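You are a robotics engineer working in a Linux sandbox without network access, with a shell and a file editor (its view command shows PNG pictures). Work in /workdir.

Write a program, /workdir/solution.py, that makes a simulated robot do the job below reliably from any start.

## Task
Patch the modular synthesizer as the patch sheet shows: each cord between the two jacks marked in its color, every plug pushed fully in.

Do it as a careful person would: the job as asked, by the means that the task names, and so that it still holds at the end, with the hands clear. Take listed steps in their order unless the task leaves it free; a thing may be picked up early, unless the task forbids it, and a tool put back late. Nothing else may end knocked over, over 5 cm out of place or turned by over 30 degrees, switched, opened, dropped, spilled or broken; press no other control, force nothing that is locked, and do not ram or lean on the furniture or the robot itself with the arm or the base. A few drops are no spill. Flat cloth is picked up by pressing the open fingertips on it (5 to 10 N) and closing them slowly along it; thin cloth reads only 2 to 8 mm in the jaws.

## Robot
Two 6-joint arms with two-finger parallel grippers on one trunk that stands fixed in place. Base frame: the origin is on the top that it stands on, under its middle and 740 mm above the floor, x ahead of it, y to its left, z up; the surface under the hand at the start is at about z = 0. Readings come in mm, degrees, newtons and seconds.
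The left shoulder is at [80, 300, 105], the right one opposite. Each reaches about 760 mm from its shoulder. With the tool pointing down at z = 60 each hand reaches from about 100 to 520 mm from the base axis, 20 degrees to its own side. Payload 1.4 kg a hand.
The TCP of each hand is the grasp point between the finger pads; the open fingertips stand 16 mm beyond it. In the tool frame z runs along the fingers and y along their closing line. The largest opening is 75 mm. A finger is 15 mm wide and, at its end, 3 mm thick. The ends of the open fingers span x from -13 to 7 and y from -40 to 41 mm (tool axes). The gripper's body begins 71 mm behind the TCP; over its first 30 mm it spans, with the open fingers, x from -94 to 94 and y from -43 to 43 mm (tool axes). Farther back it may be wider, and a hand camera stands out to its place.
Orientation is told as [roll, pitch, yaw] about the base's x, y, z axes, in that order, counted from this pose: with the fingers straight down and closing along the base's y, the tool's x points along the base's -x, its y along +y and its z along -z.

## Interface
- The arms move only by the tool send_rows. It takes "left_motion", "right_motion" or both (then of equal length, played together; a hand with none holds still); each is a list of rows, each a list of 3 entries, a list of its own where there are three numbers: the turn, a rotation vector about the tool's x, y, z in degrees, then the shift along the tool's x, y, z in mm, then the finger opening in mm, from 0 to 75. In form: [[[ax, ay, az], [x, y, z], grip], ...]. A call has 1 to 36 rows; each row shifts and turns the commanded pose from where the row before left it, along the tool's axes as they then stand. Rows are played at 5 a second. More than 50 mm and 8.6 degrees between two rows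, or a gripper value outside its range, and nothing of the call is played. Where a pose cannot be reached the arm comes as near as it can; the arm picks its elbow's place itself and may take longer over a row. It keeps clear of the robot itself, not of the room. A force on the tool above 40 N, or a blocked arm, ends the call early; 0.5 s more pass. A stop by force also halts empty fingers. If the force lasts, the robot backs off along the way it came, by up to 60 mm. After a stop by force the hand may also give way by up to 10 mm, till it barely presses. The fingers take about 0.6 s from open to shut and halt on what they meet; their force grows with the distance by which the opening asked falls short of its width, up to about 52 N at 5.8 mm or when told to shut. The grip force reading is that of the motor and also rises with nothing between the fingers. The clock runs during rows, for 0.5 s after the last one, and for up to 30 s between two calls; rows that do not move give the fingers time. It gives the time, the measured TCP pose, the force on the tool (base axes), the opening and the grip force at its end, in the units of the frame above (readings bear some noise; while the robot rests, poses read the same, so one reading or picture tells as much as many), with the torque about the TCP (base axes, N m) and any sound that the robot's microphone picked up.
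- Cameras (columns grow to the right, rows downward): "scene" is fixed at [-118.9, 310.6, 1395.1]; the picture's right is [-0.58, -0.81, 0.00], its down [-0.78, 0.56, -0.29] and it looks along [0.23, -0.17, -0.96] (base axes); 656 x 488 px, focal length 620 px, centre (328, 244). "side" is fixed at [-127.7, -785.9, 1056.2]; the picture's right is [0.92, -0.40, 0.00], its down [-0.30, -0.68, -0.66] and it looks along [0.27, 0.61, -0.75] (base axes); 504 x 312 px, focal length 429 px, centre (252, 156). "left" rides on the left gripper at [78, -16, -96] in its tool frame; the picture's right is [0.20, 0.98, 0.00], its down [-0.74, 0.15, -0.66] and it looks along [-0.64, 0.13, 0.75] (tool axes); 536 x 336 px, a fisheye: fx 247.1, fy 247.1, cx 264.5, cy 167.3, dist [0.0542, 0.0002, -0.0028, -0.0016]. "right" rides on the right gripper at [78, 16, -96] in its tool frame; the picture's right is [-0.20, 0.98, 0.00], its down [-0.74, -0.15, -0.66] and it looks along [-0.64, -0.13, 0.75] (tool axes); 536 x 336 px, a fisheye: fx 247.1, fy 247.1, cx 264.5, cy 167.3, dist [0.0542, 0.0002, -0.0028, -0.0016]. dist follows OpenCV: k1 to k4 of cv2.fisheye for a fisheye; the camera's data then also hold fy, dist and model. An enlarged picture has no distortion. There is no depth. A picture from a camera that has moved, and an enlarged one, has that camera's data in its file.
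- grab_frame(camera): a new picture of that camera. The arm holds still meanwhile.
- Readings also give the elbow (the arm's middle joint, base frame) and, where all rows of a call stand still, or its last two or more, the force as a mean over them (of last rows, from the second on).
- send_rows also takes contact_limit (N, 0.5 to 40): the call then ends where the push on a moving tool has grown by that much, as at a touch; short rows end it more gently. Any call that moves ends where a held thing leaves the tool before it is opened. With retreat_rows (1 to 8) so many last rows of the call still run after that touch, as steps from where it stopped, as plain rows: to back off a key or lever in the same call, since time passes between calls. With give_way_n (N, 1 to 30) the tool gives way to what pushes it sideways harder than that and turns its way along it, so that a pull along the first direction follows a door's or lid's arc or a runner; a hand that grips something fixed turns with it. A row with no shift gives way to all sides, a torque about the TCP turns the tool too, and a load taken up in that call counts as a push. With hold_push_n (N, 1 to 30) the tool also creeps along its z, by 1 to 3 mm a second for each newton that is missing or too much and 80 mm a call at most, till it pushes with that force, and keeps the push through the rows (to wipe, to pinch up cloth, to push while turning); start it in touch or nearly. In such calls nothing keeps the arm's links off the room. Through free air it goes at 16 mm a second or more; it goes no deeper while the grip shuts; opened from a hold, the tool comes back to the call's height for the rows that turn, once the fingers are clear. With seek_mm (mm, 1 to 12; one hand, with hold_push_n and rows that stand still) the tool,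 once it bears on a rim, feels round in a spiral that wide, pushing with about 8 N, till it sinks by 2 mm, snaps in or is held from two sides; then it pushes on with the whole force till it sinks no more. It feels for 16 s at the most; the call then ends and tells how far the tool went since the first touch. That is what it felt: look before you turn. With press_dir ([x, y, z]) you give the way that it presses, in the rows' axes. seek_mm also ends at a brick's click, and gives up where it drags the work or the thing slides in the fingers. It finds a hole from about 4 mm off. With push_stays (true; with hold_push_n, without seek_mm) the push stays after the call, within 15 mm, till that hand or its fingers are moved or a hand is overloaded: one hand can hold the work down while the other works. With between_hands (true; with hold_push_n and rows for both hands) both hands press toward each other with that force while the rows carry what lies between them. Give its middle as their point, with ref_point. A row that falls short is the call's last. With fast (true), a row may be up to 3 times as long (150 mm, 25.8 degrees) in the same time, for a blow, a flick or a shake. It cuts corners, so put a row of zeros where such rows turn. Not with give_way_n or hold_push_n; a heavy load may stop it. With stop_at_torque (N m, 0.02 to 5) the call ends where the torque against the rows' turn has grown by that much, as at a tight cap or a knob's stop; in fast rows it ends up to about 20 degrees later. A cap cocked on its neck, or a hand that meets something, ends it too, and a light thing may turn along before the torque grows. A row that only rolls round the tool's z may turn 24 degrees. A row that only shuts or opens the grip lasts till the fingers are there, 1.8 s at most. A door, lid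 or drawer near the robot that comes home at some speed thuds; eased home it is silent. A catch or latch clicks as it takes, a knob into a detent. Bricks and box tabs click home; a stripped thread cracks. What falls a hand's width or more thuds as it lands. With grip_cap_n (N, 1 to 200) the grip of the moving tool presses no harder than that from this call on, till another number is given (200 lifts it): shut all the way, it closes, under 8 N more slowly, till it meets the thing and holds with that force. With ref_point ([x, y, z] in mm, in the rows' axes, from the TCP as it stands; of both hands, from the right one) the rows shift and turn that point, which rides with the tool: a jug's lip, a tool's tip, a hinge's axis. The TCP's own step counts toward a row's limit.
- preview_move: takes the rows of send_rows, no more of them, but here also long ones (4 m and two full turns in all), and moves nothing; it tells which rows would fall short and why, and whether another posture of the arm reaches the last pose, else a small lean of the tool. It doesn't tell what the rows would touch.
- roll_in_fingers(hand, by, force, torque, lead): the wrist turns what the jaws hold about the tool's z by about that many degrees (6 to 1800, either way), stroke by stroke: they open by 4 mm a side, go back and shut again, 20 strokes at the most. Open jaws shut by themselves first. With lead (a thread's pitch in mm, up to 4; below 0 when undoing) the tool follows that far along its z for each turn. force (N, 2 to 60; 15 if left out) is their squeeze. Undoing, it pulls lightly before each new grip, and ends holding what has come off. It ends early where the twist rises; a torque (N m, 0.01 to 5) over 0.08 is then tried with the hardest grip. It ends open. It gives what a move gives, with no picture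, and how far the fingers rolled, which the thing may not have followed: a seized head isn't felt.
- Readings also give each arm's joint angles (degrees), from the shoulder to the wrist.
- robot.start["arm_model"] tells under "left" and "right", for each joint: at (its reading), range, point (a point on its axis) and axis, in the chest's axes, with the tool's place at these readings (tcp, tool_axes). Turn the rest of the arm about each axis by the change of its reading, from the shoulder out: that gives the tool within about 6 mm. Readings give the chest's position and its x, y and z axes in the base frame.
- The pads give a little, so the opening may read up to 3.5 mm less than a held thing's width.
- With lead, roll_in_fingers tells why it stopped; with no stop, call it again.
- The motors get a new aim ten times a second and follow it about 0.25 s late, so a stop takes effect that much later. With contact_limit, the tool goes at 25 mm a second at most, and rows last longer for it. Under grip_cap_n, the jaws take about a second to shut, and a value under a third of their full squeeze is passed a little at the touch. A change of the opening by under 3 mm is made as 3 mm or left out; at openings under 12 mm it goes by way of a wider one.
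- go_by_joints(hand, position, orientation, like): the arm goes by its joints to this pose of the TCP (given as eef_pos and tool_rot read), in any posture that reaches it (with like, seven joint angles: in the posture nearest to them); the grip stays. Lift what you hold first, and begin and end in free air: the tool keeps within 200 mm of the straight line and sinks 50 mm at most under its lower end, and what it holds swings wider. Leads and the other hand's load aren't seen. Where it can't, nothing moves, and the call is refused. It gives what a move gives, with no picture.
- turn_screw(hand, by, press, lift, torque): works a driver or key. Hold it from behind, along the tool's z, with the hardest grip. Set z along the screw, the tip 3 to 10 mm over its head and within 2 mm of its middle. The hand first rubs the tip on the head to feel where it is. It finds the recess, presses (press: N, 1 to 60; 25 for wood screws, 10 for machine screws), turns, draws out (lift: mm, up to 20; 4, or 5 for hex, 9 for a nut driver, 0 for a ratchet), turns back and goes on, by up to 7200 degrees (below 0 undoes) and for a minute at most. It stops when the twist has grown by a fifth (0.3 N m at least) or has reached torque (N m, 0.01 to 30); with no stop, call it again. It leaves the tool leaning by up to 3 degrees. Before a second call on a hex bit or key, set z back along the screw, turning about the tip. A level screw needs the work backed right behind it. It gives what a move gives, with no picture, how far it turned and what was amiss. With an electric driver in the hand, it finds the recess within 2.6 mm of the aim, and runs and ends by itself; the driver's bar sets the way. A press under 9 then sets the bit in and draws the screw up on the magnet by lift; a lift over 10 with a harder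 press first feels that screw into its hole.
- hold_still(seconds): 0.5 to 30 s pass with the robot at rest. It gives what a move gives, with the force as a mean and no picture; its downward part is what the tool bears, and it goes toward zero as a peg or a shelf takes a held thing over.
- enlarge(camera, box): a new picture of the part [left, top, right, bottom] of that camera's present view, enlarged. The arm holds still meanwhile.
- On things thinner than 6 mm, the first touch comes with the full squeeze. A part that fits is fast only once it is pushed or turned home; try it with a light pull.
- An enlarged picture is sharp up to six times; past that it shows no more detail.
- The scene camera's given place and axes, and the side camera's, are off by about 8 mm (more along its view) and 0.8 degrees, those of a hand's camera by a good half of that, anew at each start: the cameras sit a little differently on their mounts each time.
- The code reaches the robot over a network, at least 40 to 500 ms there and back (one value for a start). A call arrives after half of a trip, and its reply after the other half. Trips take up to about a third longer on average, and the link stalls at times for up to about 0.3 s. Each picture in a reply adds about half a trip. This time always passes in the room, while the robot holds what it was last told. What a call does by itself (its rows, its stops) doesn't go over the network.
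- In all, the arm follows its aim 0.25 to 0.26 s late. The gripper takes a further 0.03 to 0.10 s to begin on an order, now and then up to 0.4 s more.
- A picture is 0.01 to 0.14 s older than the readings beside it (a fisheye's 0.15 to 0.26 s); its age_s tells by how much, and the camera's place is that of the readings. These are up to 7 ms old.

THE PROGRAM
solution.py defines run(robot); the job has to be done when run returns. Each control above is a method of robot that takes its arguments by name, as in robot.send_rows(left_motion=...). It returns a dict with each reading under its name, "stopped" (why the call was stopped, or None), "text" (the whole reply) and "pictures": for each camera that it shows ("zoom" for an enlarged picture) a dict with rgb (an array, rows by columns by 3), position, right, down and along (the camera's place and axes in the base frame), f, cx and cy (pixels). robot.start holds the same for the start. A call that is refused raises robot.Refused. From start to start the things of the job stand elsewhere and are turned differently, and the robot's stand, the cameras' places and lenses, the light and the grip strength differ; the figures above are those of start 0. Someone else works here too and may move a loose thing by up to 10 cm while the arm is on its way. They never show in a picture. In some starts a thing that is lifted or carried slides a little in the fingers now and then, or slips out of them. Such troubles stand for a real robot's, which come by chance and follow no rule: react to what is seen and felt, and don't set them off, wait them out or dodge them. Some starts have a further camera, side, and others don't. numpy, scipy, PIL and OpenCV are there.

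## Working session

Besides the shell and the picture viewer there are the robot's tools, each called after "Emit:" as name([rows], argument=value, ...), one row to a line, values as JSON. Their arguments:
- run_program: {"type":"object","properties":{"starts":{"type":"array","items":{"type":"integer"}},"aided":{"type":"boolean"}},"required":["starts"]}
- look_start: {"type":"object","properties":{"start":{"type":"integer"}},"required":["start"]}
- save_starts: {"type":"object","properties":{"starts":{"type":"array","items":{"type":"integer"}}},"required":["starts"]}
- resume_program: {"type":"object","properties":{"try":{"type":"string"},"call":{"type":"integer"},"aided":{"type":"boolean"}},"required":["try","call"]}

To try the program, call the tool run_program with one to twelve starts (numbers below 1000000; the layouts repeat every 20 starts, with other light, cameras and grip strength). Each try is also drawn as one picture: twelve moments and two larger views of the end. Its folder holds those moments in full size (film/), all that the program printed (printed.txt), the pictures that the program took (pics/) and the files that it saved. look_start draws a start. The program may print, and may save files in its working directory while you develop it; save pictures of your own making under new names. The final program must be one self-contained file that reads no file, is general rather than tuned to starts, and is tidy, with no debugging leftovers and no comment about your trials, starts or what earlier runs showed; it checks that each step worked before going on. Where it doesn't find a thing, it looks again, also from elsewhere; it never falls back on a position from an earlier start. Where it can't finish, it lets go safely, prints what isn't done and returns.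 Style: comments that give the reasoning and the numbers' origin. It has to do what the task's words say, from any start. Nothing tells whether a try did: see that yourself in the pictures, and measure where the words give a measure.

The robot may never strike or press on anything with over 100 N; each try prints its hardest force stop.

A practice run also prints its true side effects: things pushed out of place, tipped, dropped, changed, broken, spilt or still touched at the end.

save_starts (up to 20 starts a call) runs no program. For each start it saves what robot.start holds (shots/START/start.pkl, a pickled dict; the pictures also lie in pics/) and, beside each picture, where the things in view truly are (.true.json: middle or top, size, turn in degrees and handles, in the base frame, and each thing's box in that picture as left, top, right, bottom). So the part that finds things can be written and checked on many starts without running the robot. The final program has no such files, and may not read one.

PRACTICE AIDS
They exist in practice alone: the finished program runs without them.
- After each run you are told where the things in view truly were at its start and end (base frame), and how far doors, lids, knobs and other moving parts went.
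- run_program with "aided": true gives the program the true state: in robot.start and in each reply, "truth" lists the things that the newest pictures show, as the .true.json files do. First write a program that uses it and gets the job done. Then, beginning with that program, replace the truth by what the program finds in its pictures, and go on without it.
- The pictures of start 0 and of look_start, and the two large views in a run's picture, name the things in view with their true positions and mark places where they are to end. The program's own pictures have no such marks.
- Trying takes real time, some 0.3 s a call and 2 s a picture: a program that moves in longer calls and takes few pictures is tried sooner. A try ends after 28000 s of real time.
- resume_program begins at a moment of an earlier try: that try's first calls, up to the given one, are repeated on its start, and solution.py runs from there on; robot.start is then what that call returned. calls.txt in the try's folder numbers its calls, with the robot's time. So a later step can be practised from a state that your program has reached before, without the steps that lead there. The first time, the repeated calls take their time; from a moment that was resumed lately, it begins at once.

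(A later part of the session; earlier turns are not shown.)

```bash
cd /workdir && cat m/e_arm.py m/f_plan.py
```

```text
# ------------------------------------------------------------------------------------- the arms

JOINTS = [0, 1, 3, 4, 5, 6]  # the third of the seven readings is a dummy
# N m per radian, from the force readings against the lag behind the command.
STIFFNESS = np.array([80.0, 80, 80, 10, 10, 10])


class Chain:
    """An arm's joints as its readings have them."""

    SQUARE = np.array([0.0, 0, 90, 0, 90, 0])

    def __init__(self, start, side):
        model, chest = start['arm_model'][side], np.array(start['chest position'])
        self.home, self.range = np.array(model['at'])[JOINTS], np.array(model['range'])[JOINTS]
        self.range[2, 0] = 28  # the elbow is straight at 14 degrees; nearer, it loses control
        self.points = np.array(model['point'])[JOINTS] + chest
        self.axes = unit(np.array(model['axis'])[JOINTS])
        self.tcp = np.array(model['tcp']) + chest
        self.tool = Rotation.from_matrix(np.array(model['tool_axes']).T).as_matrix()
        # The links, taken in the posture with the upper arm upright and all the rest level.
        tcp, self.level_tool, points, axes = self.forward(self.SQUARE)
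        wrist = np.r_[points[4, :2], points[5, 2]]  # where the last two axes meet
        self.to_wrist = (wrist - tcp) @ self.level_tool
        self.links = np.diff(np.vstack([points[:4], wrist]), axis=0) @ [1, 0, 1j]
        self.senses = np.round(axes[range(6), [2, 1, 1, 1, 2, 0]])

    def forward(self, q):
        """The tool's place and axes, and each joint's place and axis."""
        R, t, points, axes = np.eye(3), np.zeros(3), [], []
        for axis, point, angle in zip(self.axes, self.points, q - self.home):
            points.append(R @ point + t)
            axes.append(R @ axis)
            R = R @ turn(axis * angle)
            t = points[-1] - R @ point
        return R @ self.tcp + t, R @ self.tool, np.array(points), np.array(axes)

    def inverse(self, p, R):
        """Joint angles for a pose, with the elbow up; the joints' ranges are not heeded."""
        wrist = p + R @ self.to_wrist - self.points[0]
        swing = azimuth_of(wrist)
        pitch, side, roll = Rotation.from_matrix(
            turn(-swing * UP) @ R @ self.level_tool.T).as_euler('YZX', True)
        # In the arm's upright plane, points are complex numbers: ahead and up.
        foot, upper, fore, last = self.links
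        span = norm(wrist[:2]) + 1j * wrist[2] - foot - last * np.exp(-1j * np.radians(pitch))
        cosine = (abs(span) ** 2 + abs(upper) ** 2 - abs(fore) ** 2) / (2 * abs(span * upper))
        elbow = abs(upper) * span / abs(span) * np.exp(1j * np.arccos(np.clip(cosine, -1, 1)))
        first, second = np.angle([upper / elbow, fore / (span - elbow)], deg=True)
        q = self.SQUARE + self.senses * [swing, first, second - first, wrapped(pitch - second),
                                         side, roll]
        P, Q, points, axes = self.forward(q)  # one step more for the model's rounded figures
        J = np.vstack([np.cross(axes, P - points).T, 200 * axes.T])
        error = np.r_[p - P, 200 * cv2.Rodrigues(R @ Q.T)[0].ravel()]
        return q + np.degrees(np.linalg.solve(J.T @ J + np.eye(6), J.T @ error)).clip(-1, 1)

    def weight(self, q):
        """Roughly the torque (N m) with which each joint bears the links beyond it."""
        P, R, points, axes = self.forward(q)
        middles = np.array([points[1:3].mean(0), points[2:4].mean(0), points[4], points[5],
                            P - R @ [46, 0, 95]])
        kilos = np.triu(np.tile([1.3, 1.0, 0.5, 0.4, 0.7], (6, 1)), -1)
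        levers = np.cross(axes[:, None], points[:, None] - middles)[..., 2]
        return 9.8e-3 * (kilos * levers).sum(1)


class Hand:
    """An arm that knows where its tool truly is, and moves it there in spite of friction.

    Its errors are a vector that is fitted to where the hand camera finds itself over the panel.
    """

    # Each joint's offset, sag (per N m) and backlash; the camera's shift and turn on its mount;
    # the base's shift and tilt in the world. Means and spreads are from fits to many views.
    OFFSET, SAG, BACKLASH = slice(0, 6), slice(6, 12), slice(12, 18)
    MOUNT_SHIFT, MOUNT_TURN = slice(18, 21), slice(21, 24)
    BASE_SHIFT, BASE_TILT = slice(24, 27), slice(27, 29)
    MEAN = np.r_[np.zeros(6), 0, .06, .06, .3, .35, 0, -.15, -.07, -.03, -.03, -.07, -.04,
                 np.zeros(11)]
    SPREAD = np.r_[1, 1, 1, 2.5, 2, 3, .001, .04, .08, .15, .2, .001, [.04] * 6,
                   3, 3, 7, .4, .4, .4, 12, 12, 8, .25, .25]

    def __init__(self, robot, side):
        self.robot, self.side, self.chain = robot, side, Chain(robot.start, side)
        self.errors, self.heard = self.MEAN.copy(), ''
        self.sightings, self.trusted = [], 0  # of the panel, and how many are sure to be right
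        self.q, self.way = self.chain.home, np.zeros(6)  # way: where each joint is in its backlash
        # How far the command has to lead each joint to move it, upward and downward.
        self.friction = np.outer([1, -1], [.35, .9, .8, .7, .65, .6])
        self._read(robot.start)
        self.lens = View(robot.start['pictures'][side])
        self.mount_p, self.mount_R = (self.lens.p - self.p) @ self.R, self.R.T @ self.lens.R
        self.opening = min(self.width, 75.0)
        self.anchor()

    def _read(self, reply):
        def reading(name):
            return np.array(reply[f'{self.side}_{name}'], float)

        self.reply, self.width = reply, float(reading('gripper_width'))
        self.p, self.force = reading('eef_pos'), reading('contact_force')
        self.heard += ' '.join(re.findall('heard:(.*)', reply['text']))
        self.R = Rotation.from_euler('xyz', reading('tool_rot'), True).as_matrix() @ TOOL_DOWN
        q = self.chain.inverse(self.p, self.R)  # finer than the joint angles are told
        self.way = np.clip(self.way + (q - self.q) / 0.15, -1, 1)
        self.q = q

    def anchor(self):
        """Make the commanded pose, from which the rows count, a known one: the present."""
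        self.aim_q, self.aim = self.q, (self.p, self.R)
        angles = Rotation.from_matrix(self.R @ TOOL_DOWN).as_euler('xyz', True)
        try:
            self._read(self.robot.go_by_joints(
                hand=self.side, position=self.p.tolist(), orientation=angles.tolist(),
                like=np.insert(self.q, 2, 0).tolist()))
        except self.robot.Refused:
            pass  # after a stop the command rests within millimetres of the tool anyway

    # ---- where the tool and the camera truly are

    def _true(self, q, way, weight, errors):
        q = q + errors[self.OFFSET] + errors[self.SAG] * weight + errors[self.BACKLASH] * way
        p, R = self.chain.forward(q)[:2]
        tilt, foot = turn(np.r_[errors[self.BASE_TILT], 0]), self.chain.points[0]
        return tilt @ (p - foot) + foot + errors[self.BASE_SHIFT], tilt @ R

    def _eye(self, p, R, errors):
        return (p + R @ (self.mount_p + self.mount_R @ errors[self.MOUNT_SHIFT]),
                R @ self.mount_R @ turn(errors[self.MOUNT_TURN]))

    def pose(self, q=None):
        """The tool's true pose, now or at other joint readings."""
        q = self.q if q is None else q
        return self._true(q, self.way, self.chain.weight(q), self.errors)

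    def _placed(self, picture):
        view = View(picture)
        p, R = self._eye(*self.pose(), self.errors)
        return view.placed(p, R @ (self.R @ self.mount_R).T @ view.R)

    def eye_at(self, p, R):
        """The hand camera as it will stand with the tool at this pose."""
        return self.lens.placed(*self._eye(p, R, self.errors))

    def look(self):
        return self._placed(self.robot.grab_frame(camera=self.side)['pictures'][self.side])

    def look_at(self, point, radius):
        """An enlarged view of so many mm round a point."""
        box = self.eye_at(*self.pose()).box_round(point, radius, True)
        return self._placed(self.robot.enlarge(camera=self.side, box=box)['pictures']['zoom'])

    def take_bearings(self, panel):
        """Find the camera's place from the panel and learn from it; False if it wasn't seen."""
        view = self.look()
        found = len(self.sightings) >= 3 and panel.locate(view, False) or panel.locate(view, True)
        # Once the arm is known, a surprise of a centimetre means that labels were mistaken.
        if not found or len(self.sightings) >= 6 and norm(found.p - view.p) > 10:
            return False
        self.sightings.append((self.q, self.way, self.chain.weight(self.q), found.p, found.R))

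        def misfit(z):
            errors, rows = self.MEAN + z * self.SPREAD, []
            for q, way, weight, p, R in self.sightings:
                P, Q = self._eye(*self._true(q, way, weight, errors), errors)
                rows.append(np.r_[(P - p) / 0.4, cv2.Rodrigues(Q @ R.T)[0].ravel() / 0.002])
            rows[-1] = 4 * rows[-1]  # the next move is made here, so this view has to fit best
            return np.concatenate([z] + rows)

        z = least_squares(misfit, (self.errors - self.MEAN) / self.SPREAD, max_nfev=4).x
        self.errors = self.MEAN + z * self.SPREAD
        return True

    def joints_for(self, p, R, margin=2.0):
        """Joint readings that put the tool truly at this pose."""
        tilt, foot = turn(np.r_[self.errors[self.BASE_TILT], 0]), self.chain.points[0]
        q = self.chain.inverse((p - foot - self.errors[self.BASE_SHIFT]) @ tilt + foot, tilt.T @ R)
        q = q - self.errors[self.OFFSET]
        q = q - self.errors[self.SAG] * self.chain.weight(q)
        if self.room(q) < margin:
            raise Unreachable('out of reach')
        return q

    def room(self, q):
        """Degrees left to the nearest end of a joint's range."""
        return np.minimum(q - self.chain.range[:, 0], self.chain.range[:, 1] - q).min()

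    def meets_itself(self, q):
        """Whether the robot would hold back from this joint command to keep clear of itself."""
        over = np.r_[q[0], 30, 80, 60, q[4:]]  # an open posture from which to come down
        rows, (p, R) = [], self.aim
        for stop in [*np.linspace(self.aim_q, over, 6)[1:], q]:
            P, Q = self.chain.forward(stop)[:2]
            rows.append([turn_vector(R.T @ Q).tolist(), ((P - p) @ R).tolist(), 26])
            p, R = P, Q
        text = self.robot.preview_move(**{f'{self.side}_motion': rows})['text']
        return f'row {len(rows)}' in text

    # ---- moving

    def rows_to(self, path):
        """Rows through these joint commands, each within 40 mm and 8 degrees."""
        rows, (p, R) = [], self.aim
        for q in path:
            P, Q = self.chain.forward(np.clip(q, *(self.chain.range + [0.7, -0.7]).T))[:2]
            spin = turn_vector(R.T @ Q)
            n = int(max(norm(P - p) / 40, norm(spin) / 8)) + 1
            rows += [[(spin / n).tolist(), ((P - p) @ R @ turn(spin * k / n) / n).tolist(),
                      self.opening] for k in range(n)]
            p, R = P, Q
        return rows, (p, R)

    def command(self, path=(), opening=None, rest=2, **options):
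        """Send joint commands as they are, then rest for some rows."""
        if opening is not None:
            self.opening = float(opening)
        rows, aim = self.rows_to(path)
        rows += [[[0, 0, 0], [0, 0, 0], self.opening]] * rest
        for k in range(0, len(rows), 36):
            reply = self.robot.send_rows(**{f'{self.side}_motion': rows[k:k + 36]}, **options)
            self._read(reply)
            if reply['stopped'] or 'short' in reply['text']:
                self.anchor()
                raise Trouble(f"the {self.side} arm stopped ({reply['stopped'] or 'fell short'})")
        self.aim = aim
        if len(path):
            self.aim_q = path[-1]

    def has_heard(self, sound):
        """Whether this sound came since it was last asked for."""
        heard, self.heard = sound in self.heard, self.heard.replace(sound, '')
        return heard

    def follow(self, path, free=True, push=None, **options):
        """Go through joint readings, with the command ahead by each joint's friction.

        With push (a point of the tool and a force), it is also ahead by what that force takes.
        """
        backlash = self.errors[self.BACKLASH]
        commands, last = [], self.q + backlash * self.way
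        for q in path:
            way = np.sign(q - last) * (np.abs(q - last) > 0.04)
            lead = np.select([way > 0, way < 0], self.friction,
                             np.clip(self.aim_q - self.q, *self.friction[::-1]))
            commands.append(q + lead - backlash * np.where(way == 0, self.way, way))
            last = q
        if push:
            commands = [self.pushing(q, *push) for q in commands]
        self.command(commands, **options)
        if free:  # nothing was touched, so what is left of the lead is the friction here
            lag = np.clip(self.aim_q - self.q, -2.5, 2.5)
            self.friction = np.where([way > 0, way < 0], lag, self.friction)

    def swing(self, *stops, **options):
        """Go to joint readings one after another, all joints evenly."""
        path = [self.q]
        for q in stops:
            path += list(np.linspace(path[-1], q, int(np.abs(q - path[-1]).max() / 6) + 2)[1:])
        self.follow(path[1:], **options)

    def line_path(self, q, *poses, step=25):
        """Joint readings along straight lines from q through true poses."""
        path, (p, R) = [], self.pose(q)
        for P, Q in poses:
            spin = turn_vector(Q @ R.T)
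            n = int(max(norm(P - p) / step, norm(spin) / 6)) + 1
            for t in np.arange(1, n + 1) / n:
                path.append(self.joints_for(p + t * (P - p), turn(t * spin) @ R, 1))
            p, R = P, Q
        return path

    def line(self, *poses, step=25, **options):
        self.follow(self.line_path(self.q, *poses, step=step), **options)

    def settle(self, p, R, within=0.7):
        """Go to a pose in free air, and again while friction leaves the tool off it."""
        for _ in range(4):
            self.line((p, R))
            if norm((self.pose()[0] - p) * [1, 1, 0.4]) < within:
                return

    def pushing(self, q, point, force):
        """The command that makes the tool, held at q, push with this force at a point of it."""
        p, R, points, axes = self.chain.forward(q)
        torque = np.cross(axes, p + R @ point - points) @ force / 1000
        return q + np.degrees(torque / STIFFNESS)


# --------------------------------------------------------------------------------- the planning

PINCH = np.array([-3.0, 0, 9])  # where in the tool the pads hold a barrel that lies on the mat
DEEP_PINCH = np.array([-3.0, 0, 6])  # and where they can hold one that stands in a jack
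UPRIGHT = 67.0  # the angle from the tool's x to a plug that has been swung upright
SWING_LEAN = 90 - UPRIGHT  # so the tool leans this much while it holds a plug vertical
PARKED = np.array([-105.0, 10, 80, 75, 90, 0])  # outward, out of the fixed camera's way
< truncated lines 296-316 >
...e * (opening / 2 + thick), z] for z, back, front, thick in levels
               for x in np.linspace(back, front, 4 if z > -10 else 7) for side in (-1, 1)]
    body = list(itertools.product(np.linspace(-96, 10, 7), (-43, 0, 43), (-65, -100)))
    camera = hand.mount_p + [13, 0, -15] + 12 * np.array(list(itertools.product((-1, 1), repeat=3)))
    return np.vstack([fingers, body, camera])


def shortfall(value, wanted):
    return max(wanted - value, 0.0)


def cord_needed(plug, point):
    """To span from a plug to a point, as seen from above."""
    return norm((plug.at(PLUG_END) - point)[:2])


@dataclass
class Choice:
    """One way to do a step: the poses that have to be reached, the first being the working one."""
    cost: float
    poses: list
    opening: float = 2 * BARREL_RADIUS
    aside: np.ndarray = None  # how far the hand stands off the plug's middle to clear a wall
    push_at: np.ndarray = None  # a point of the tool that pushes down in the second pose


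def cost_of(choice):
    return np.inf if choice is None else choice.cost


class Planner:
    """Chooses how a hand takes, swings, inserts or lays down a plug among the things there are."""

    def __init__(self, panel, hands, sheet):
        self.panel, self.hands, self.sheet = panel, hands, sheet
        self.standing = {}  # jack: the plug in it, home or not
        self.loose, self.views = [], []

    def lying(self, colour):
        return [plug for plug in self.loose if plug.colour == colour]

    def floor_under(self, points):
        on = self.panel.local(points)
        on_mat = to_box(on[..., :2], [MAT_FRONT, -MAT_HALF_WIDTH], [MAT_BACK, MAT_HALF_WIDTH]) < 0
        return MAT_TOP * on_mat

    def clearance(self, points, but=None):
        """The least distance of points from the synthesizer, the sheet and the standing plugs."""
        gaps = [self.panel.distance(points)]
        gaps += [to_segment(points, *plug.at([0, PLUG_END])) - BARREL_RADIUS
                 for jack, plug in self.standing.items() if jack != but]
        along, up = unit(self.sheet[0] - self.sheet[7]), unit(self.sheet[8] - self.sheet[0])
        on_sheet = (points - self.sheet[:8].mean(0)) @ np.array([along, up, np.cross(along, up)]).T
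        gaps.append(to_box(on_sheet, [-220, -130, -5], [220, 210, 5]))
        return np.min(gaps)

    def own_clearance(self, hand, q, opening):
        """The gripper's distance from its own upper arm, the arms' feet and the mast."""
        p, R, joints, _ = hand.chain.forward(q)
        points = p + gripper_points(hand, opening) @ R.T
        gaps = [to_segment(points, joints[1], joints[2]) - 35,
                to_segment(points, 0 * UP, 900 * UP) - 40]
        for foot in (other.chain.points[0] * [1, 1, 0] for other in self.hands):
            gaps.append(to_segment(points, foot, foot + 105 * UP) - 50)
        return np.min(gaps)

    def cheapest(self, hand, choices):
        """The best choice within reach.

        It costs to be near a joint's end or the robot itself, or stretched out, where the arm's
        errors are least known.
        """
        best = None
        for choice in sorted(choices, key=lambda c: c.cost):
            if best and choice.cost >= best.cost:
                break
            try:
                joints = [hand.joints_for(*pose, 3) for pose in choice.poses]
            except Unreachable:
                continue
            choice.cost += shortfall(min(map(hand.room, joints)), 10)
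            choice.cost += 0.3 * shortfall(joints[0][2], 60)
            if choice.push_at is not None:  # the command for a push lies far beyond the pose
                joints.append(hand.pushing(joints[1], choice.push_at, -28 * UP))
            gaps = [self.own_clearance(hand, q, choice.opening) for q in joints]
            choice.cost += 0.5 * shortfall(min(gaps), 45)
            if min(gaps) > 5 and choice.cost < cost_of(best):
                # The elbow is folded 3 degrees more, as friction's lead may do.
                tightest = joints[np.argmin(gaps)] + [0, 0, 3, 0, 0, 0]
                if min(gaps) > 55 or not hand.meets_itself(tightest):
                    best = choice
        return best

    def viewpoints(self, hand):
        """Joints from which the hand camera sees much of the panel, each unlike those before."""
        foot, found = hand.chain.points[0], []
        for x, y, twist, lean in itertools.product((0, 35, 70), range(-140, 141, 35),
                                                   (-50, -25, 0, 25, 50), (0, -12, -24)):
            p = self.panel.world([x, y, 95])
            R = tool_axes(180 + 0.7 * azimuth_of(p - foot) + twist, lean)
            eye, marks = hand.eye_at(p, R), self.panel.world(Panel.MARKS)
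            count = (eye.sees(marks, 35) & (norm(marks - eye.p) < 290)).sum()
            try:
                q = hand.joints_for(p, R, 10)
            except Unreachable:
                continue
            if count >= 18 and q[2] > 45 and self.own_clearance(hand, q, 30) > 55:
                found.append((count, q))
        left, chosen = [q for _, q in sorted(found, key=lambda pair: -pair[0])], []
        while left and len(chosen) < 10:
            chosen.append(left.pop(0))
            # The last joint's errors turn the camera only a little, so its spread counts less.
            left.sort(key=lambda q: -norm((q - chosen) * [1, 1, 1, 1, 1, 0.4]).min())
        return chosen

    def _grip_at(self, hand, plug, R, opening, others):
        """The choice of having the pads on this plug's barrel; None if they hit something.

        Beside a wall the hand stands off the middle, so that one finger slides down the wall and
        wedges the plug away from it.
        """
        p = plug.middle - R @ PINCH
        shape = gripper_points(hand, opening)
        points = p + shape @ R.T
        on_panel = self.panel.beside(plug.middle) < 0
        floor = PANEL_TOP + 1 if on_panel else self.floor_under(plug.middle)
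        floor = min(floor, plug.middle[2] - BARREL_RADIUS + 1)  # if both are seen too low
        lift = max(floor - points[:8, 2].min(), 0)
        if lift > 5 or points[shape[:, 2] < -40, 2].min() + lift < floor + 12:
            return None
        p, points = p + lift * UP, points + lift * UP
        away = unit(R[:, 1] * [1, 1, 0])
        away *= np.sign(np.diff(self.panel.distance(plug.middle + np.outer([-1, 1], away))))
        for aside in (0,) if on_panel else (0, 3, 6, 9):
            gap = self.clearance(points[points[:, 2] > floor + 6 * on_panel - 1] + aside * away)
            if gap > (0 if on_panel or aside == 9 else 3):
                break
        else:
            return None
        nudge = min([to_segment(points, *other.at([0, PLUG_END])).min() for other in others
                     if norm(other.middle - plug.middle) > 10], default=99) - BARREL_RADIUS
        cost = (2 * shortfall(gap, 10) + 3 * aside + shortfall(nudge, 4) + 2 * max(lift - 1.5, 0)
                + (28 - opening) / 2)
        p = p + aside * away
        return Choice(cost, [(p, R), (p + 25 * UP, R)], opening, aside * away)

    def grasp(self, hand, plug, backward=False):
        """How to take a plug: camera side toward its tip, or toward its cord if backward.

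        The more the fingers lean toward the tip, the less the plug has to be swung. Beside a wall
        the hand is set askew, so that its body clears; the closing pads turn the plug into line.
        """
        steep = abs(plug.way[2]) > 0.9  # then it can be taken from any side
        liked = -SWING_LEAN if steep else 0 if backward else 24
        skews = range(0, 360, 20) if steep else (0, -15, 15)
        rolls = (0,) if steep or self.panel.distance(plug.middle) > 60 else (0, -10, 10, -20, 20, -30, 30)
        choices = []
        for skew, lean, roll, opening in itertools.product(
                skews, (24, 16, 8, 0, -12, -24), rolls, (28, 22)):
            way = turn(skew * UP) @ plug.way
            R = tool_axes(azimuth_of(way) + 180 * backward, lean, roll)
            R = turn(np.degrees(np.cross(R[:, 1], -way * (R[:, 1] @ way)))) @ R
            choice = self._grip_at(hand, plug, R, opening, self.loose)
            if choice and (steep or opening - 14 > 0.6 * abs(skew)):
                choice.cost += 0.4 * abs(lean - liked) + 0.25 * abs(roll) + 2 * (skew != 0)
                choices.append(choice)
        return self.cheapest(hand, choices)

    def swing(self, hand, held, other_end):
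        """Where to swing a plug upright: poses along the arc, then one clear of the wall.

        The tip goes down behind the back wall and stays there while the hand comes up over it.
        A plug that meets the wall too flat would jam there, so the tool leans more at first.
        """
        angle, reach, choices = angle_in_fingers(held), norm((held.at(0) - PINCH)[::2]), []
        for y, slant, lean in itertools.product(range(-168, 169, 21), (0, -10, 10, -20, 20),
                                                (SWING_LEAN, 30, 37)):
            azimuth = azimuth_of(-self.panel.R[:, 0]) + slant
            tip, R = self.panel.world([BACK_WALL + 2, y, -25]), tool_axes(azimuth, -lean)
            first, poses = (tip - R @ held.at(0), R), []
            dip = np.degrees(np.arcsin(unit(R @ (PINCH - held.at(0)))[2]))
            # The tip should slide up the wall early, where friction then helps it turn, and down
            # at the end, which presses the plug deeper between the pads. The plug also creeps
            # back in them by about 5 mm, so the arc goes on past the vertical.
            for t, rise in ((0.3, 2), (0.62, 1), (1, -1)):
                R = tool_axes(azimuth, -lean + t * (lean - SWING_LEAN))
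                pinch = tip + rise * UP - reach * heading(azimuth, -dip - t * (96 - dip))
                poses.append((pinch - R @ PINCH, R))
            points = first[0] + gripper_points(hand, 14) @ first[1].T
            # Cords arch about 50 mm over their plugs, and the camera should stay out of them.
            arches = [norm(points[-8:].mean(0) - self.panel.world(JACKS[jack] + [25, 0, 70]))
                      for jack in self.standing]
            cost = (0.15 * abs(slant) + 0.1 * shortfall(min(arches, default=99), 90)
                    + 0.1 * shortfall(200, norm((tip - other_end)[:2]))
                    + 0.6 * shortfall(angle + lean, 52) + 0.05 * lean)
            if self.clearance(points) > 6:
                clear = poses[-1][0] - 16 * heading(azimuth) + 4 * UP, R
                choices.append(Choice(cost, [first, *poses, clear]))
        return self.cheapest(hand, choices)

    def insertion(self, hand, held, jack, opening=26, liked=0):
        """How to hold a plug vertical over a jack: poses with the tip at its mouth, in and over."""
        hole, choices = self.panel.world(JACKS[jack]), []
        for slant in range(-90, 91, 10):
            R = tool_axes(azimuth_of(-self.panel.R[:, 0]) + slant, angle_in_fingers(held) - 90)
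            R = turn(np.degrees(np.cross(R @ held.way, -UP))) @ R
            poses = [(hole + height * UP - R @ held.at(0), R) for height in (0, -COLLAR, 18)]
            gap = self.clearance(poses[1][0] + gripper_points(hand, opening) @ R.T, jack)
            if gap > 1:
                choices.append(Choice(0.08 * abs(slant - liked) + shortfall(gap, 8), poses,
                                      push_at=held.at(0)))
        return self.cheapest(hand, choices)

    def laying(self, hand, held, spot):
        """How to lay a held plug down as the spot shows, as nearly level as the tool allows."""
        angle = angle_in_fingers(held)
        backward = abs(angle) > 90
        lean = np.clip(wrapped(angle + 180 * backward), -25, 20)
        choices = []
        for ease, roll in itertools.product((0, 10), (0, -8, 8, -18, 18)):
            R = tool_axes(azimuth_of(spot.way) + 180 * backward, lean - ease, roll)
            droop = max(-(R @ held.way)[2] * MIDDLE + SHAFT_RADIUS - BARREL_RADIUS, 0)
            place = Plug(spot.colour, spot.middle + droop * UP, spot.way)
            choice = self._grip_at(hand, place, R, 26, [])
            if choice:
                choice.cost += 0.2 * abs(roll) + 0.3 * ease
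                choices.append(choice)
        return self.cheapest(hand, choices)

    def spots(self, plug, end):
        """(cost, plug) for free places on the mat that the cord reaches from its other end."""
        places = [(x, side * y) for x in (10, 60, 110, 160) for y in range(240, 420, 20)
                  for side in (-1, 1)] + [(x, y) for x in (190, 205) for y in range(-240, 241, 30)]
        others = [other for other in self.loose if norm(other.middle - plug.middle) > 1]
        cords = [np.max([tint_of(view, c) for c in COLOURS if c != plug.colour], 0)
                 for view in self.views]
        found = []
        for (x, y), slant in itertools.product(places, range(-120, 121, 20)):
            spot = Plug(plug.colour, self.panel.world([x, y, MAT_TOP + BARREL_RADIUS - PANEL_TOP]),
                        self.panel.R @ heading(180 + slant))
            line = spot.at(np.arange(0, PLUG_END + 25, 3))
            gap = min([to_segment(line, *other.at([0, PLUG_END])).min() for other in others],
                      default=99)
            if gap < 27 or self.panel.beside(line).min() < 10 or \
                    self.panel.local(line[:25])[:, 0].max() > MAT_BACK - 22:
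                continue
            covered = max(((view.sample(image, line[None]) > 0.15) & view.sees(line)).sum()
                          for view, image in zip(self.views, cords))
            # A twist in its cord rolls a plug sideways by up to 25 mm.
            rolled = line[:25] + np.multiply.outer([-25, 25], np.cross(UP, spot.way))[:, None]
            span = cord_needed(spot, end)
            found.append((0.05 * span + 0.5 * shortfall(SLACK - 55, span) + 0.03 * abs(slant)
                          + 4 * covered + shortfall(self.panel.beside(rolled).min(), 28), spot))
        return sorted(found, key=lambda pair: pair[0])

    def lookout(self, hand, point, slant=0, lean=0):
        """How to hold the camera so that it sees a point, clear of the fingers and the case.

        It is turned aside by about slant, and looks down 20 degrees less steeply than the fingers.
        """
        choices = []
        for aside, tip in itertools.product(range(-90, 91, 30), (10, 0, -15, -30)):
            R = self.panel.R @ tool_axes(180 + aside, tip)
            eye = point - 270 * R @ heading(180, 70)
            hidden = shortfall(self.panel.distance(np.linspace(point, eye, 40)).min(), 7)
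            p = eye - R @ hand.mount_p
            if self.clearance(p + gripper_points(hand, 30) @ R.T) > 55:
                choices.append(Choice(3 * hidden + 0.1 * abs(aside - slant) + 0.3 * abs(tip - lean),
                                      [(p, R)]))
        return self.cheapest(hand, choices)
```

```bash
cd /workdir && sed -n 1,420p m/g_job.py
```

```text
# -------------------------------------------------------------------------------------- the job

# Under the light grip a plug turns between the pads. Under the firm one it doesn't, yet it slips
# out before a snagged cord can tear. The full one is only for pushing it home and out again.
LIGHT_GRIP, FIRM_GRIP, FULL_GRIP = 6, 30, 200
FLATTEST = 50.0  # held flatter than this, a plug can't be stood upright by leaning the tool
RESTING = 12.0  # how far a plug stands out that has only been let down on the jack's spring
FREE_HEIGHT = 190.0  # empty fingertips pass over the cords' arches
CARRY_HEIGHT = 145.0  # a carried plug passes over most of them, and hardly pulls on its own cord
HANGING_HEIGHT = 420.0  # a cord that is held by one end hangs free
SIDEWAYS = np.array([0, 1.0, 0])  # in the tool, the line along which the fingers close
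FINE = (3, 1.5, 0.8, 0.4, 0.25)  # edge widths for fitting a plug in a hand's enlarged picture
# Where a hand looks for a plug that the fixed camera can't see: along the walls, on top, outside.
LOOKOUTS = [(x, side * y, z) for side in (-1, 1) for x, y, z in (
    (0, 200, -45), (110, 200, -45), (148, 90, -45), (-40, 90, -45), (50, 90, 8), (10, 350, -45),
    (170, 320, -45))]


class Missed(Trouble):
    """The plug is still in the fingers, but not where it was thought to be."""


class Job:
    def __init__(self, robot):
        self.robot = robot
        self.hands = [Hand(robot, side) for side in ('left', 'right')]
        self.scene = View(robot.start['pictures']['scene'])
        self.panel = self.plan = None
        self.patch = {}  # colour: its two jacks
        self.seated = set()  # jacks
        self.held = None  # the plug in the fingers, in the tool's frame
        self.failures = dict.fromkeys(COLOURS, 0)  # since each cord's last progress
        self.last_seen = {}  # colour: where its loose end was left
        # Since anything was last touched: the hands' sightings, and those that proved wrong.
        self.closer, self.mistaken = [], []

    # ---- getting about

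    @staticmethod
    def lifted(hand, p, R, height=0):
        """Joints for this pose raised to a height, or nearly: the fingers tip outward if need be."""
        p = p + shortfall(p[2], height) * UP
        across, best = unit(np.cross(p - hand.chain.points[0], UP)), (np.inf, None)
        for tip in range(0, 91, 6):
            if tip < best[0]:
                q = hand.joints_for(p, turn(tip * across) @ R, -np.inf)
                best = min(best, (tip + 20 * shortfall(hand.room(q), 3), q), key=lambda b: b[0])
        return np.clip(best[1], *(hand.chain.range + [3, -3]).T)

    def travel_height(self, R):
        if self.held is None:
            return FREE_HEIGHT + 16
        return CARRY_HEIGHT + max(-(R @ self.held.at(0))[2], 16)

    def glide(self, hand, p, R, height=0, **options):
        """To a pose that need not be met exactly, along a straight line where that can be done."""
        goal = self.lifted(hand, p, R, height)
        try:
            path = hand.line_path(hand.q, hand.pose(goal))
        except Unreachable:
            path = list(np.linspace(hand.q, goal, 7)[1:])
        hand.follow(path, **options)

    def rise(self, hand):
        p, R = hand.pose()
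        if p[2] < self.travel_height(R) - 5:
            self.glide(hand, p, R, self.travel_height(R), free=False)

    def travel(self, hand, p, R, **options):
        """Straight up, across above everything, and straight down to a pose."""
        for other in self.hands:
            if other is not hand:
                self.park(other)
        self.rise(hand)
        hand.swing(self.lifted(hand, p, R, self.travel_height(R)), rest=1, **options)
        self.glide(hand, p, R)

    def park(self, hand):
        if np.abs(hand.q - PARKED).max() > 5:
            self.rise(hand)
            hand.swing(np.r_[hand.q[0], PARKED[1:5], hand.q[5] / 2], PARKED)
            hand.anchor()

    # ---- looking

    def scene_at(self, point, radius):
        box = self.scene.box_round(point, radius, False)
        view = View(self.robot.enlarge(camera='scene', box=box)['pictures']['zoom'])
        return view.moved(self.panel.camera_error) if self.panel else view

    def find_panel(self):
        for radius in (130, 160, 200):
            self.scene = View(self.robot.grab_frame(camera='scene')['pictures']['scene'])
            origin, yaw = rough_panel(self.scene)
            views = [self.scene_at(origin + turn(yaw * UP) @ [50, y, 0], radius) for y in (95, -95)]
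            try:
                return Panel(views, origin, yaw)
            except Trouble:
                continue
        raise Trouble('the synthesizer was not found')

    def calibrate(self, hand):
        """Look at the panel from unlike postures until the arm's errors are known."""
        for q in self.plan.viewpoints(hand):
            if hand.sightings:
                hand.swing((hand.q + q) / 2 + [0, 0, -8, 0, 0, 0], q)
            else:
                self.travel(hand, *hand.pose(q), opening=28)
            if hand.take_bearings(self.panel) and len(hand.sightings) == 6:
                break
        if len(hand.sightings) < 3:
            raise Trouble(f'the {hand.side} camera did not find the panel')

    def sheet_views(self):
        """Views of the sheet: the fixed camera's, then a hand's from several places."""
        middle = self.panel.world([370, 0, 60])
        yield self.scene_at(middle, 260)
        hand = min(self.hands, key=lambda h: norm(h.chain.points[0] - middle))
        for x, y, z, lean in ((110, 0, 170, 60), (60, 80, 200, 65), (60, -80, 200, 65),
                              (0, 0, 160, 70)):
            self.travel(hand, self.panel.world([x, y, z]), self.panel.R @ tool_axes(180, -lean))
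            yield hand.look_at(middle, 280)

    def hole(self, jack):
        return self.panel.world(JACKS[jack])

    def plug_in(self, jack, colour, depth=COLLAR):
        return Plug(colour, self.hole(jack) + (MIDDLE - depth) * UP, -UP)

    def open_jacks(self, colour):
        return [jack for jack in self.patch[colour] if jack not in self.seated]

    def jacks_holding(self, colour):
        return [jack for jack, plug in self.plan.standing.items() if plug.colour == colour]

    def sightings(self, view, colour):
        """What may be a colour's loose plugs in a view; a standing plug is a coloured spot too."""
        standing = [view.pixel(self.plan.standing[jack].middle)
                    for jack in self.jacks_holding(colour)]
        if len(standing) < 2 and (colour, 'plugs') not in view.maps:
            view.maps[colour, 'plugs'] = lying_plugs(view, colour, self.panel)
        return [plug for plug in view.maps.get((colour, 'plugs'), []) if all(
            norm(view.pixel(plug.middle) - pixel) > 20 * view.f / norm(plug.middle - view.p)
            for pixel in standing)]

    def gather(self, colour, least=-2):
        """The likeliest sightings of a colour's loose plugs, best first."""
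        rated = [(plug.score, plug) for view in self.plan.views
                 for plug in self.sightings(view, colour)]
        rated += [(plug.score + 3 * (plug.score > 0), plug) for plug in self.closer
                  if plug.colour == colour]
        rated = [(score - 6 * sum(map(plug.is_like, self.mistaken)), plug) for score, plug in rated]
        kept = []
        for score, plug in sorted(rated, key=lambda pair: -pair[0]):
            if score > least and all(norm(plug.middle - other.middle) > 12 for other in kept):
                kept.append(plug)
        return kept

    def list_loose(self):
        self.plan.loose = [plug for colour in self.patch
                           for plug in self.gather(colour)[:2 - len(self.jacks_holding(colour))]]

    def ends_missing(self, colour):
        return 2 - len(self.jacks_holding(colour)) - len(self.plan.lying(colour))

    def panel_has_moved(self):
        """Check the synthesizer's place with the fixed camera."""
        before = self.panel.o, self.panel.R
        moved = self.panel.follow(self.scene_at(self.panel.world([45, 0, 0]), 200))
        for jack, plug in self.plan.standing.items():
            self.plan.standing[jack] = plug.seen_from(*before).carried_by(self.panel.o, self.panel.R)
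        for hand in self.hands:
            if moved:  # bearings may have been taken from it since it moved
                del hand.sightings[hand.trusted:]
            hand.trusted = len(hand.sightings)
        return moved

    def survey(self):
        """Find the loose plugs with the fixed camera, and see that the others still stand."""
        for hand in self.hands:
            self.park(hand)
        self.panel_has_moved()
        self.plan.views = [self.scene_at(self.panel.world([80, y, -45]), 240)
                           for y in (390, 130, -130, -390)]
        for jack, plug in list(self.plan.standing.items()):
            if self.share_seen(plug) < 0.3 and self.inspect(jack) is None:
                self.forget(jack)
        self.list_loose()

    def share_seen(self, plug):
        view = min(self.plan.views, key=lambda v: norm(v.pixel(plug.middle) - v.size / 2))
        return colour_share(view, plug)

    def forget(self, jack):
        self.seated.discard(jack)
        return self.plan.standing.pop(jack)

    def look_out(self, point, slant=0, lean=0):
        """Take a hand to where it sees the point; returns the hand, or None if neither can."""
        ways = [(choice.cost + 0.01 * norm(point - hand.chain.points[0]), hand, choice)
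                for hand in self.hands
                for choice in [self.plan.lookout(hand, point, slant, lean)] if choice]
        _, hand, choice = min(ways, key=lambda way: way[0], default=[None] * 3)
        if hand:
            self.travel(hand, *choice.poses[0], opening=40)
        return hand

    def inspect(self, jack):
        """How far a plug stands out, from up to three sides; None if it isn't seen at all."""
        readings = []
        for slant in (30, -30, 0):
            hand = self.look_out(self.hole(jack) + 20 * UP, slant, -30)
            if hand:
                hand.take_bearings(self.panel)
                readings += [r for r in [self.standing_proud(hand, jack)] if r is not None]
            if readings and abs(readings[-1]) < 4:
                break
        return min(readings, key=abs, default=None)

    def search(self, colour):
        """Find a colour's missing plugs with the hands' cameras, which see behind the case too."""
        for jack in set(range(len(JACKS))) - set(self.plan.standing):
            plug = self.plug_in(jack, colour, COLLAR - RESTING)
            if self.ends_missing(colour) and self.share_seen(plug) > 0.8:
                self.plan.standing[jack] = plug  # it may have been left there by mishap
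                if self.inspect(jack) is None:
                    self.forget(jack)
                self.list_loose()
        near = self.last_seen.get(colour, self.panel.o)
        faint = self.gather(colour, -12)[len(self.plan.lying(colour)):][:2]
        for point in [plug.middle for plug in faint] + sorted(
                self.panel.world(LOOKOUTS), key=lambda point: norm(point - near)):
            hand = self.ends_missing(colour) and self.look_out(point)
            if hand:
                self.closer += self.sightings(hand.look_at(point, 100), colour)
                self.list_loose()

    def look_at_held(self, hand):
        p, R = hand.pose()
        view = hand.look_at(p + R @ self.held.at(34), 44)
        return view.placed((view.p - p) @ R, R.T @ view.R)

    def measure_held(self, hand, likely, unlikely=()):
        """Measure the plug in the fingers, whose flat pads leave it free only in their plane.

        It is looked for near the given angles; at an unlikely one it has to fit clearly better.
        """
        views, held = [self.look_at_held(hand)], self.held
        if not 11 < hand.width < 15:
            raise Trouble(f'the {held.colour} plug is not in the fingers as it should be')
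        fits = [(fit.score - 0.04 * (angle in unlikely), fit) for angle in (*likely, *unlikely)
                for fit in [fit_plug(
                    views, Plug(held.colour, held.middle * [1, 0, 1], heading(0, angle)), SIDEWAYS,
                    [5, 1, 2, 0.7, 4], FINE[1:], flanks=0)]]
        self.held = max(fits, key=lambda pair: pair[0])[1]

    def standing_proud(self, hand, jack):
        """How far the plug in a jack is seen to stand out from home; None if it isn't seen."""
        home = self.plug_in(jack, self.plan.standing[jack].colour)
        proud = drawn_back(hand.look_at(home.middle + 5 * UP, 42), home)
        if proud is not None:
            self.plan.standing[jack] = self.plug_in(jack, home.colour, COLLAR - proud)
        return proud

    # ---- handling a plug

    def confirm(self, views, plug):
        """A sighted plug as two close views have it, which tell if it leans on something."""
        fit = fit_plug(views, plug, np.cross(UP, plug.way), [6, 6, 8, 10, 15], (4, 2.5, 1.5, 0.8))
        fit.score = max(likeness(view, fit) for view in views)
        if fit.score < 3:
            others = [other for view in views for other in self.sightings(view, plug.colour)]
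            if fit.score < -3 or any(other.score > fit.score and other.way @ fit.way < 0.7 and
                                     norm(other.middle - fit.middle) < 25 for other in others):
                self.mistaken.append(plug)
                self.closer += others
                raise Trouble(f'the {plug.colour} plug is not as it was seen')
        self.closer.append(fit)
        return fit

    def pick(self, hand, plug, backward=False):
        """Take a loose plug by its barrel with the light grip, and lift it a little."""
        choice, side = self.plan.grasp(hand, plug, backward), unit(np.cross(UP, plug.way))
        p, R = choice.poses[0]
        p = p + 2 * choice.aside + max(50, PANEL_TOP + 35 - p[2]) * UP
        self.travel(hand, p + 25 * side, R, opening=choice.opening)
        views = [hand.look_at(plug.at(40), 62)]
        self.glide(hand, p - 25 * side, R)
        plug, height = self.confirm(views + [hand.look_at(plug.at(40), 62)], plug), p[2] - 15
        choice = self.plan.grasp(hand, plug, backward)
        if choice is None:
            raise Trouble(f'the {plug.colour} plug cannot be taken like this')
        (p, R), away = choice.poses[0], unit(choice.aside)
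        self.glide(hand, p + 6 * away, R, height, opening=choice.opening, rest=0)
        self.glide(hand, p + 6 * away + 22 * UP, R)
        view = hand.look_at(plug.at(38), 48)
        seen = fit_plug([view], plug, side, [3, 3, 1.5, 3, 3], FINE[:4])
        if likeness(view, seen) > -3:  # else a finger or a cord is in front of it
            p, plug = p + (seen.middle - plug.middle) * [1, 1, 0.5], seen
        self.closer, self.mistaken = [], []
        hand.settle(p + 2 * away + 12 * UP, R, 1.2)
        if norm(choice.aside) > 4:  # let the wall guide the finger down behind the plug
            p = p - 4 * away - 2 * UP
            hand.line((p + 14 * UP, R), step=4, free=False)
        for again in (True, False):
            hand.line((p - 2.5 * UP, R), step=7, free=False)  # the fingertips just touch down
            hand.command(opening=0, rest=8, grip_cap_n=LIGHT_GRIP)
            self.held = Plug(plug.colour, PINCH, unit(plug.way @ R * [1, 0, 1]))
            self.glide(hand, p + 12 * away + 25 * UP, R, free=False)
            angle = angle_in_fingers(self.held)
            self.measure_held(hand, [angle], [angle - 15, angle + 15])
            if self.held.score < 0.12:
                raise Trouble(f'the {plug.colour} plug was not taken as it should be')
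            off = (self.held.middle - PINCH) @ self.held.way
            if not again or abs(off) < 6:
                break
            # Held by one end of its barrel, it would turn out of the fingers when it is swung.
            p = p + 12 * away
            hand.line((p, R), step=7, free=False)
            hand.command(opening=24, rest=3)
            self.held, p, away = None, p + off * unit(plug.way * [1, 1, 0]), 0 * away

    @staticmethod
    def push_along(hand, arc, toward):
        """Take the pinch along an arc about the plug's tip, which bears on the wall.

        Turning the plug takes 1 to 4 N, and each newton bends the soft wrist by 5.5 mm. So the
        push is found step by step. The hand rises only as far as it has truly come forward, or
        it would draw the plug out of the pads.
        """
        pinches = np.array([p + R @ PINCH for p, R in arc])
        stations, spin, force = pinches @ toward, turn_vector(arc[-1][1] @ arc[0][1].T), 1.5
        for _ in range(16):
            p, R = hand.pose()
            now = (p + R @ PINCH) @ toward
            if now > stations[-1] - 2.5:
                return
            goal = min(max(now, stations[0]) + 7, stations[-1])
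            pinch = pinches[0] + (goal - stations[0]) * toward
            pinch[2] = np.interp(goal - 3, stations, pinches[:, 2])
            R = turn(spin * np.interp(goal, stations[[0, -1]], [0, 1])) @ arc[0][1]
            hand.line((pinch - R @ PINCH, R), step=4, free=False, push=(PINCH, force * toward))
            lag = (pinch - R @ PINCH - hand.pose()[0]) @ toward
            force += np.clip(0.18 * lag, -0.7, min(0.7, 5.5 - force))

    def swing_upright(self, hand, other_end):
        """Turn the plug between the pads against the back wall, grip it firmly and measure it."""
        choice = self.plan.swing(hand, self.held, other_end)
        if choice is None:
            raise Trouble('the back wall is out of reach')
        *arc, clear = choice.poses
        (p, R), toward = arc[0], unit(clear[1][:, 0] * [1, 1, 0])
        if angle_in_fingers(self.held) < FLATTEST:
            self.travel(hand, p - 14 * toward + 32 * UP, R)
            hand.line((p - 14 * toward, R), step=8, grip_cap_n=LIGHT_GRIP)
            hand.settle(p - 3 * toward, R, 1.5)
            self.push_along(hand, arc, toward)
            hand.line(clear, free=False)
            self.held.middle = self.held.middle + [-4, 0, 2]  # it creeps so while it turns
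        else:
            self.travel(hand, *clear)
        hand.command(rest=4, grip_cap_n=FIRM_GRIP)
        self.glide(hand, clear[0] + 20 * UP, clear[1])  # here the plain mat is behind the plug
        self.measure_held(hand, [58, 67, 76], [0, 15, 30, 44])

    def upright_at(self, hole, R):
        """The pose near R that holds the plug vertical with its tip at a point."""
        R = turn(np.degrees(np.cross(R @ self.held.way, -UP))) @ R
        return hole - R @ self.held.at(0), R

    @staticmethod
    def touch_down(hand, p, R):
        """Lower the tool through a pose, with about 8 N if it bears; returns how far below it got."""
        hand.settle(p + 5 * UP, R)
        hand.line((p - 15 * UP, R), step=5, free=False)
        return p[2] - hand.pose()[0][2]

    def enter(self, hand, jack):
        """Set the upright plug into a jack as far as it goes without force; open the fingers."""
        choice = self.plan.insertion(hand, self.held, jack)
        if choice is None:
            raise Trouble(f'{jack_name(jack)} is out of reach')
        p, R = choice.poses[0]
        ahead, aside = unit(R[:, 0] * [1, 1, 0]), R[:, 1]
        self.travel(hand, p + 16 * UP, R)
        hand.command(rest=2, grip_cap_n=FULL_GRIP)
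        if not hand.take_bearings(self.panel) and self.panel_has_moved():
            raise Missed('the synthesizer has moved')
        view = self.look_at_held(hand)
        slid = drawn_back(view, self.held) or 0
        if abs(slid) > 3:
            raise Missed('the plug has slid in the fingers')
        self.held.middle = self.held.at(MIDDLE + slid)
        # The camera judges poorly how far the tip is from it; a touch beside the jack tells.
        p, R = self.upright_at(self.hole(jack), R)
        higher = self.touch_down(hand, p + 13 * aside, R)
        hand.line((p + 13 * aside + (5 - higher) * UP, R), free=False)
        if abs(higher) > 7:
            raise Missed('the tip is not where it was seen')
        self.held = self.held.moved_along_sight(view.p, -higher)
        p, R = self.upright_at(self.hole(jack), R)
        if self.plan.standing:
            # Sweep cords away from the jack with the shaft, or the collar would clamp them.
            circle = heading(azimuth_of(aside) + np.arange(0, 361, 45))
            hand.line(*[(p + 2.5 * UP + 17 * way, R) for way in circle], (p + 5 * UP, R), step=15,
                      free=False, rest=0)
        # The tip finds the hole from 2 to 3 mm off.
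        for forth, across in ((0, 0), (-3, 0), (3, 0), (0, 3), (0, -3), (-6, 0), (6, 0)):
            place = p + forth * ahead + across * aside
            if self.touch_down(hand, place, R) > 3:
                break
            hand.line((place + 6 * UP, R), step=8, free=False)
        else:
            raise Missed(f'the plug did not find {jack_name(jack)}')
        depth = self.work_in(hand, self.held.at(0))
        if abs(COLLAR - RESTING - depth) > 2.5:  # it isn't on the jack's spring
            slid = drawn_back(self.look_at_held(hand), self.held) or 0
            if abs(slid) > 3 or depth < 12:
                raise Missed(f'the plug did not go into {jack_name(jack)}')
        self.plan.standing[jack] = self.plug_in(jack, self.held.colour, min(depth, COLLAR - RESTING))
```

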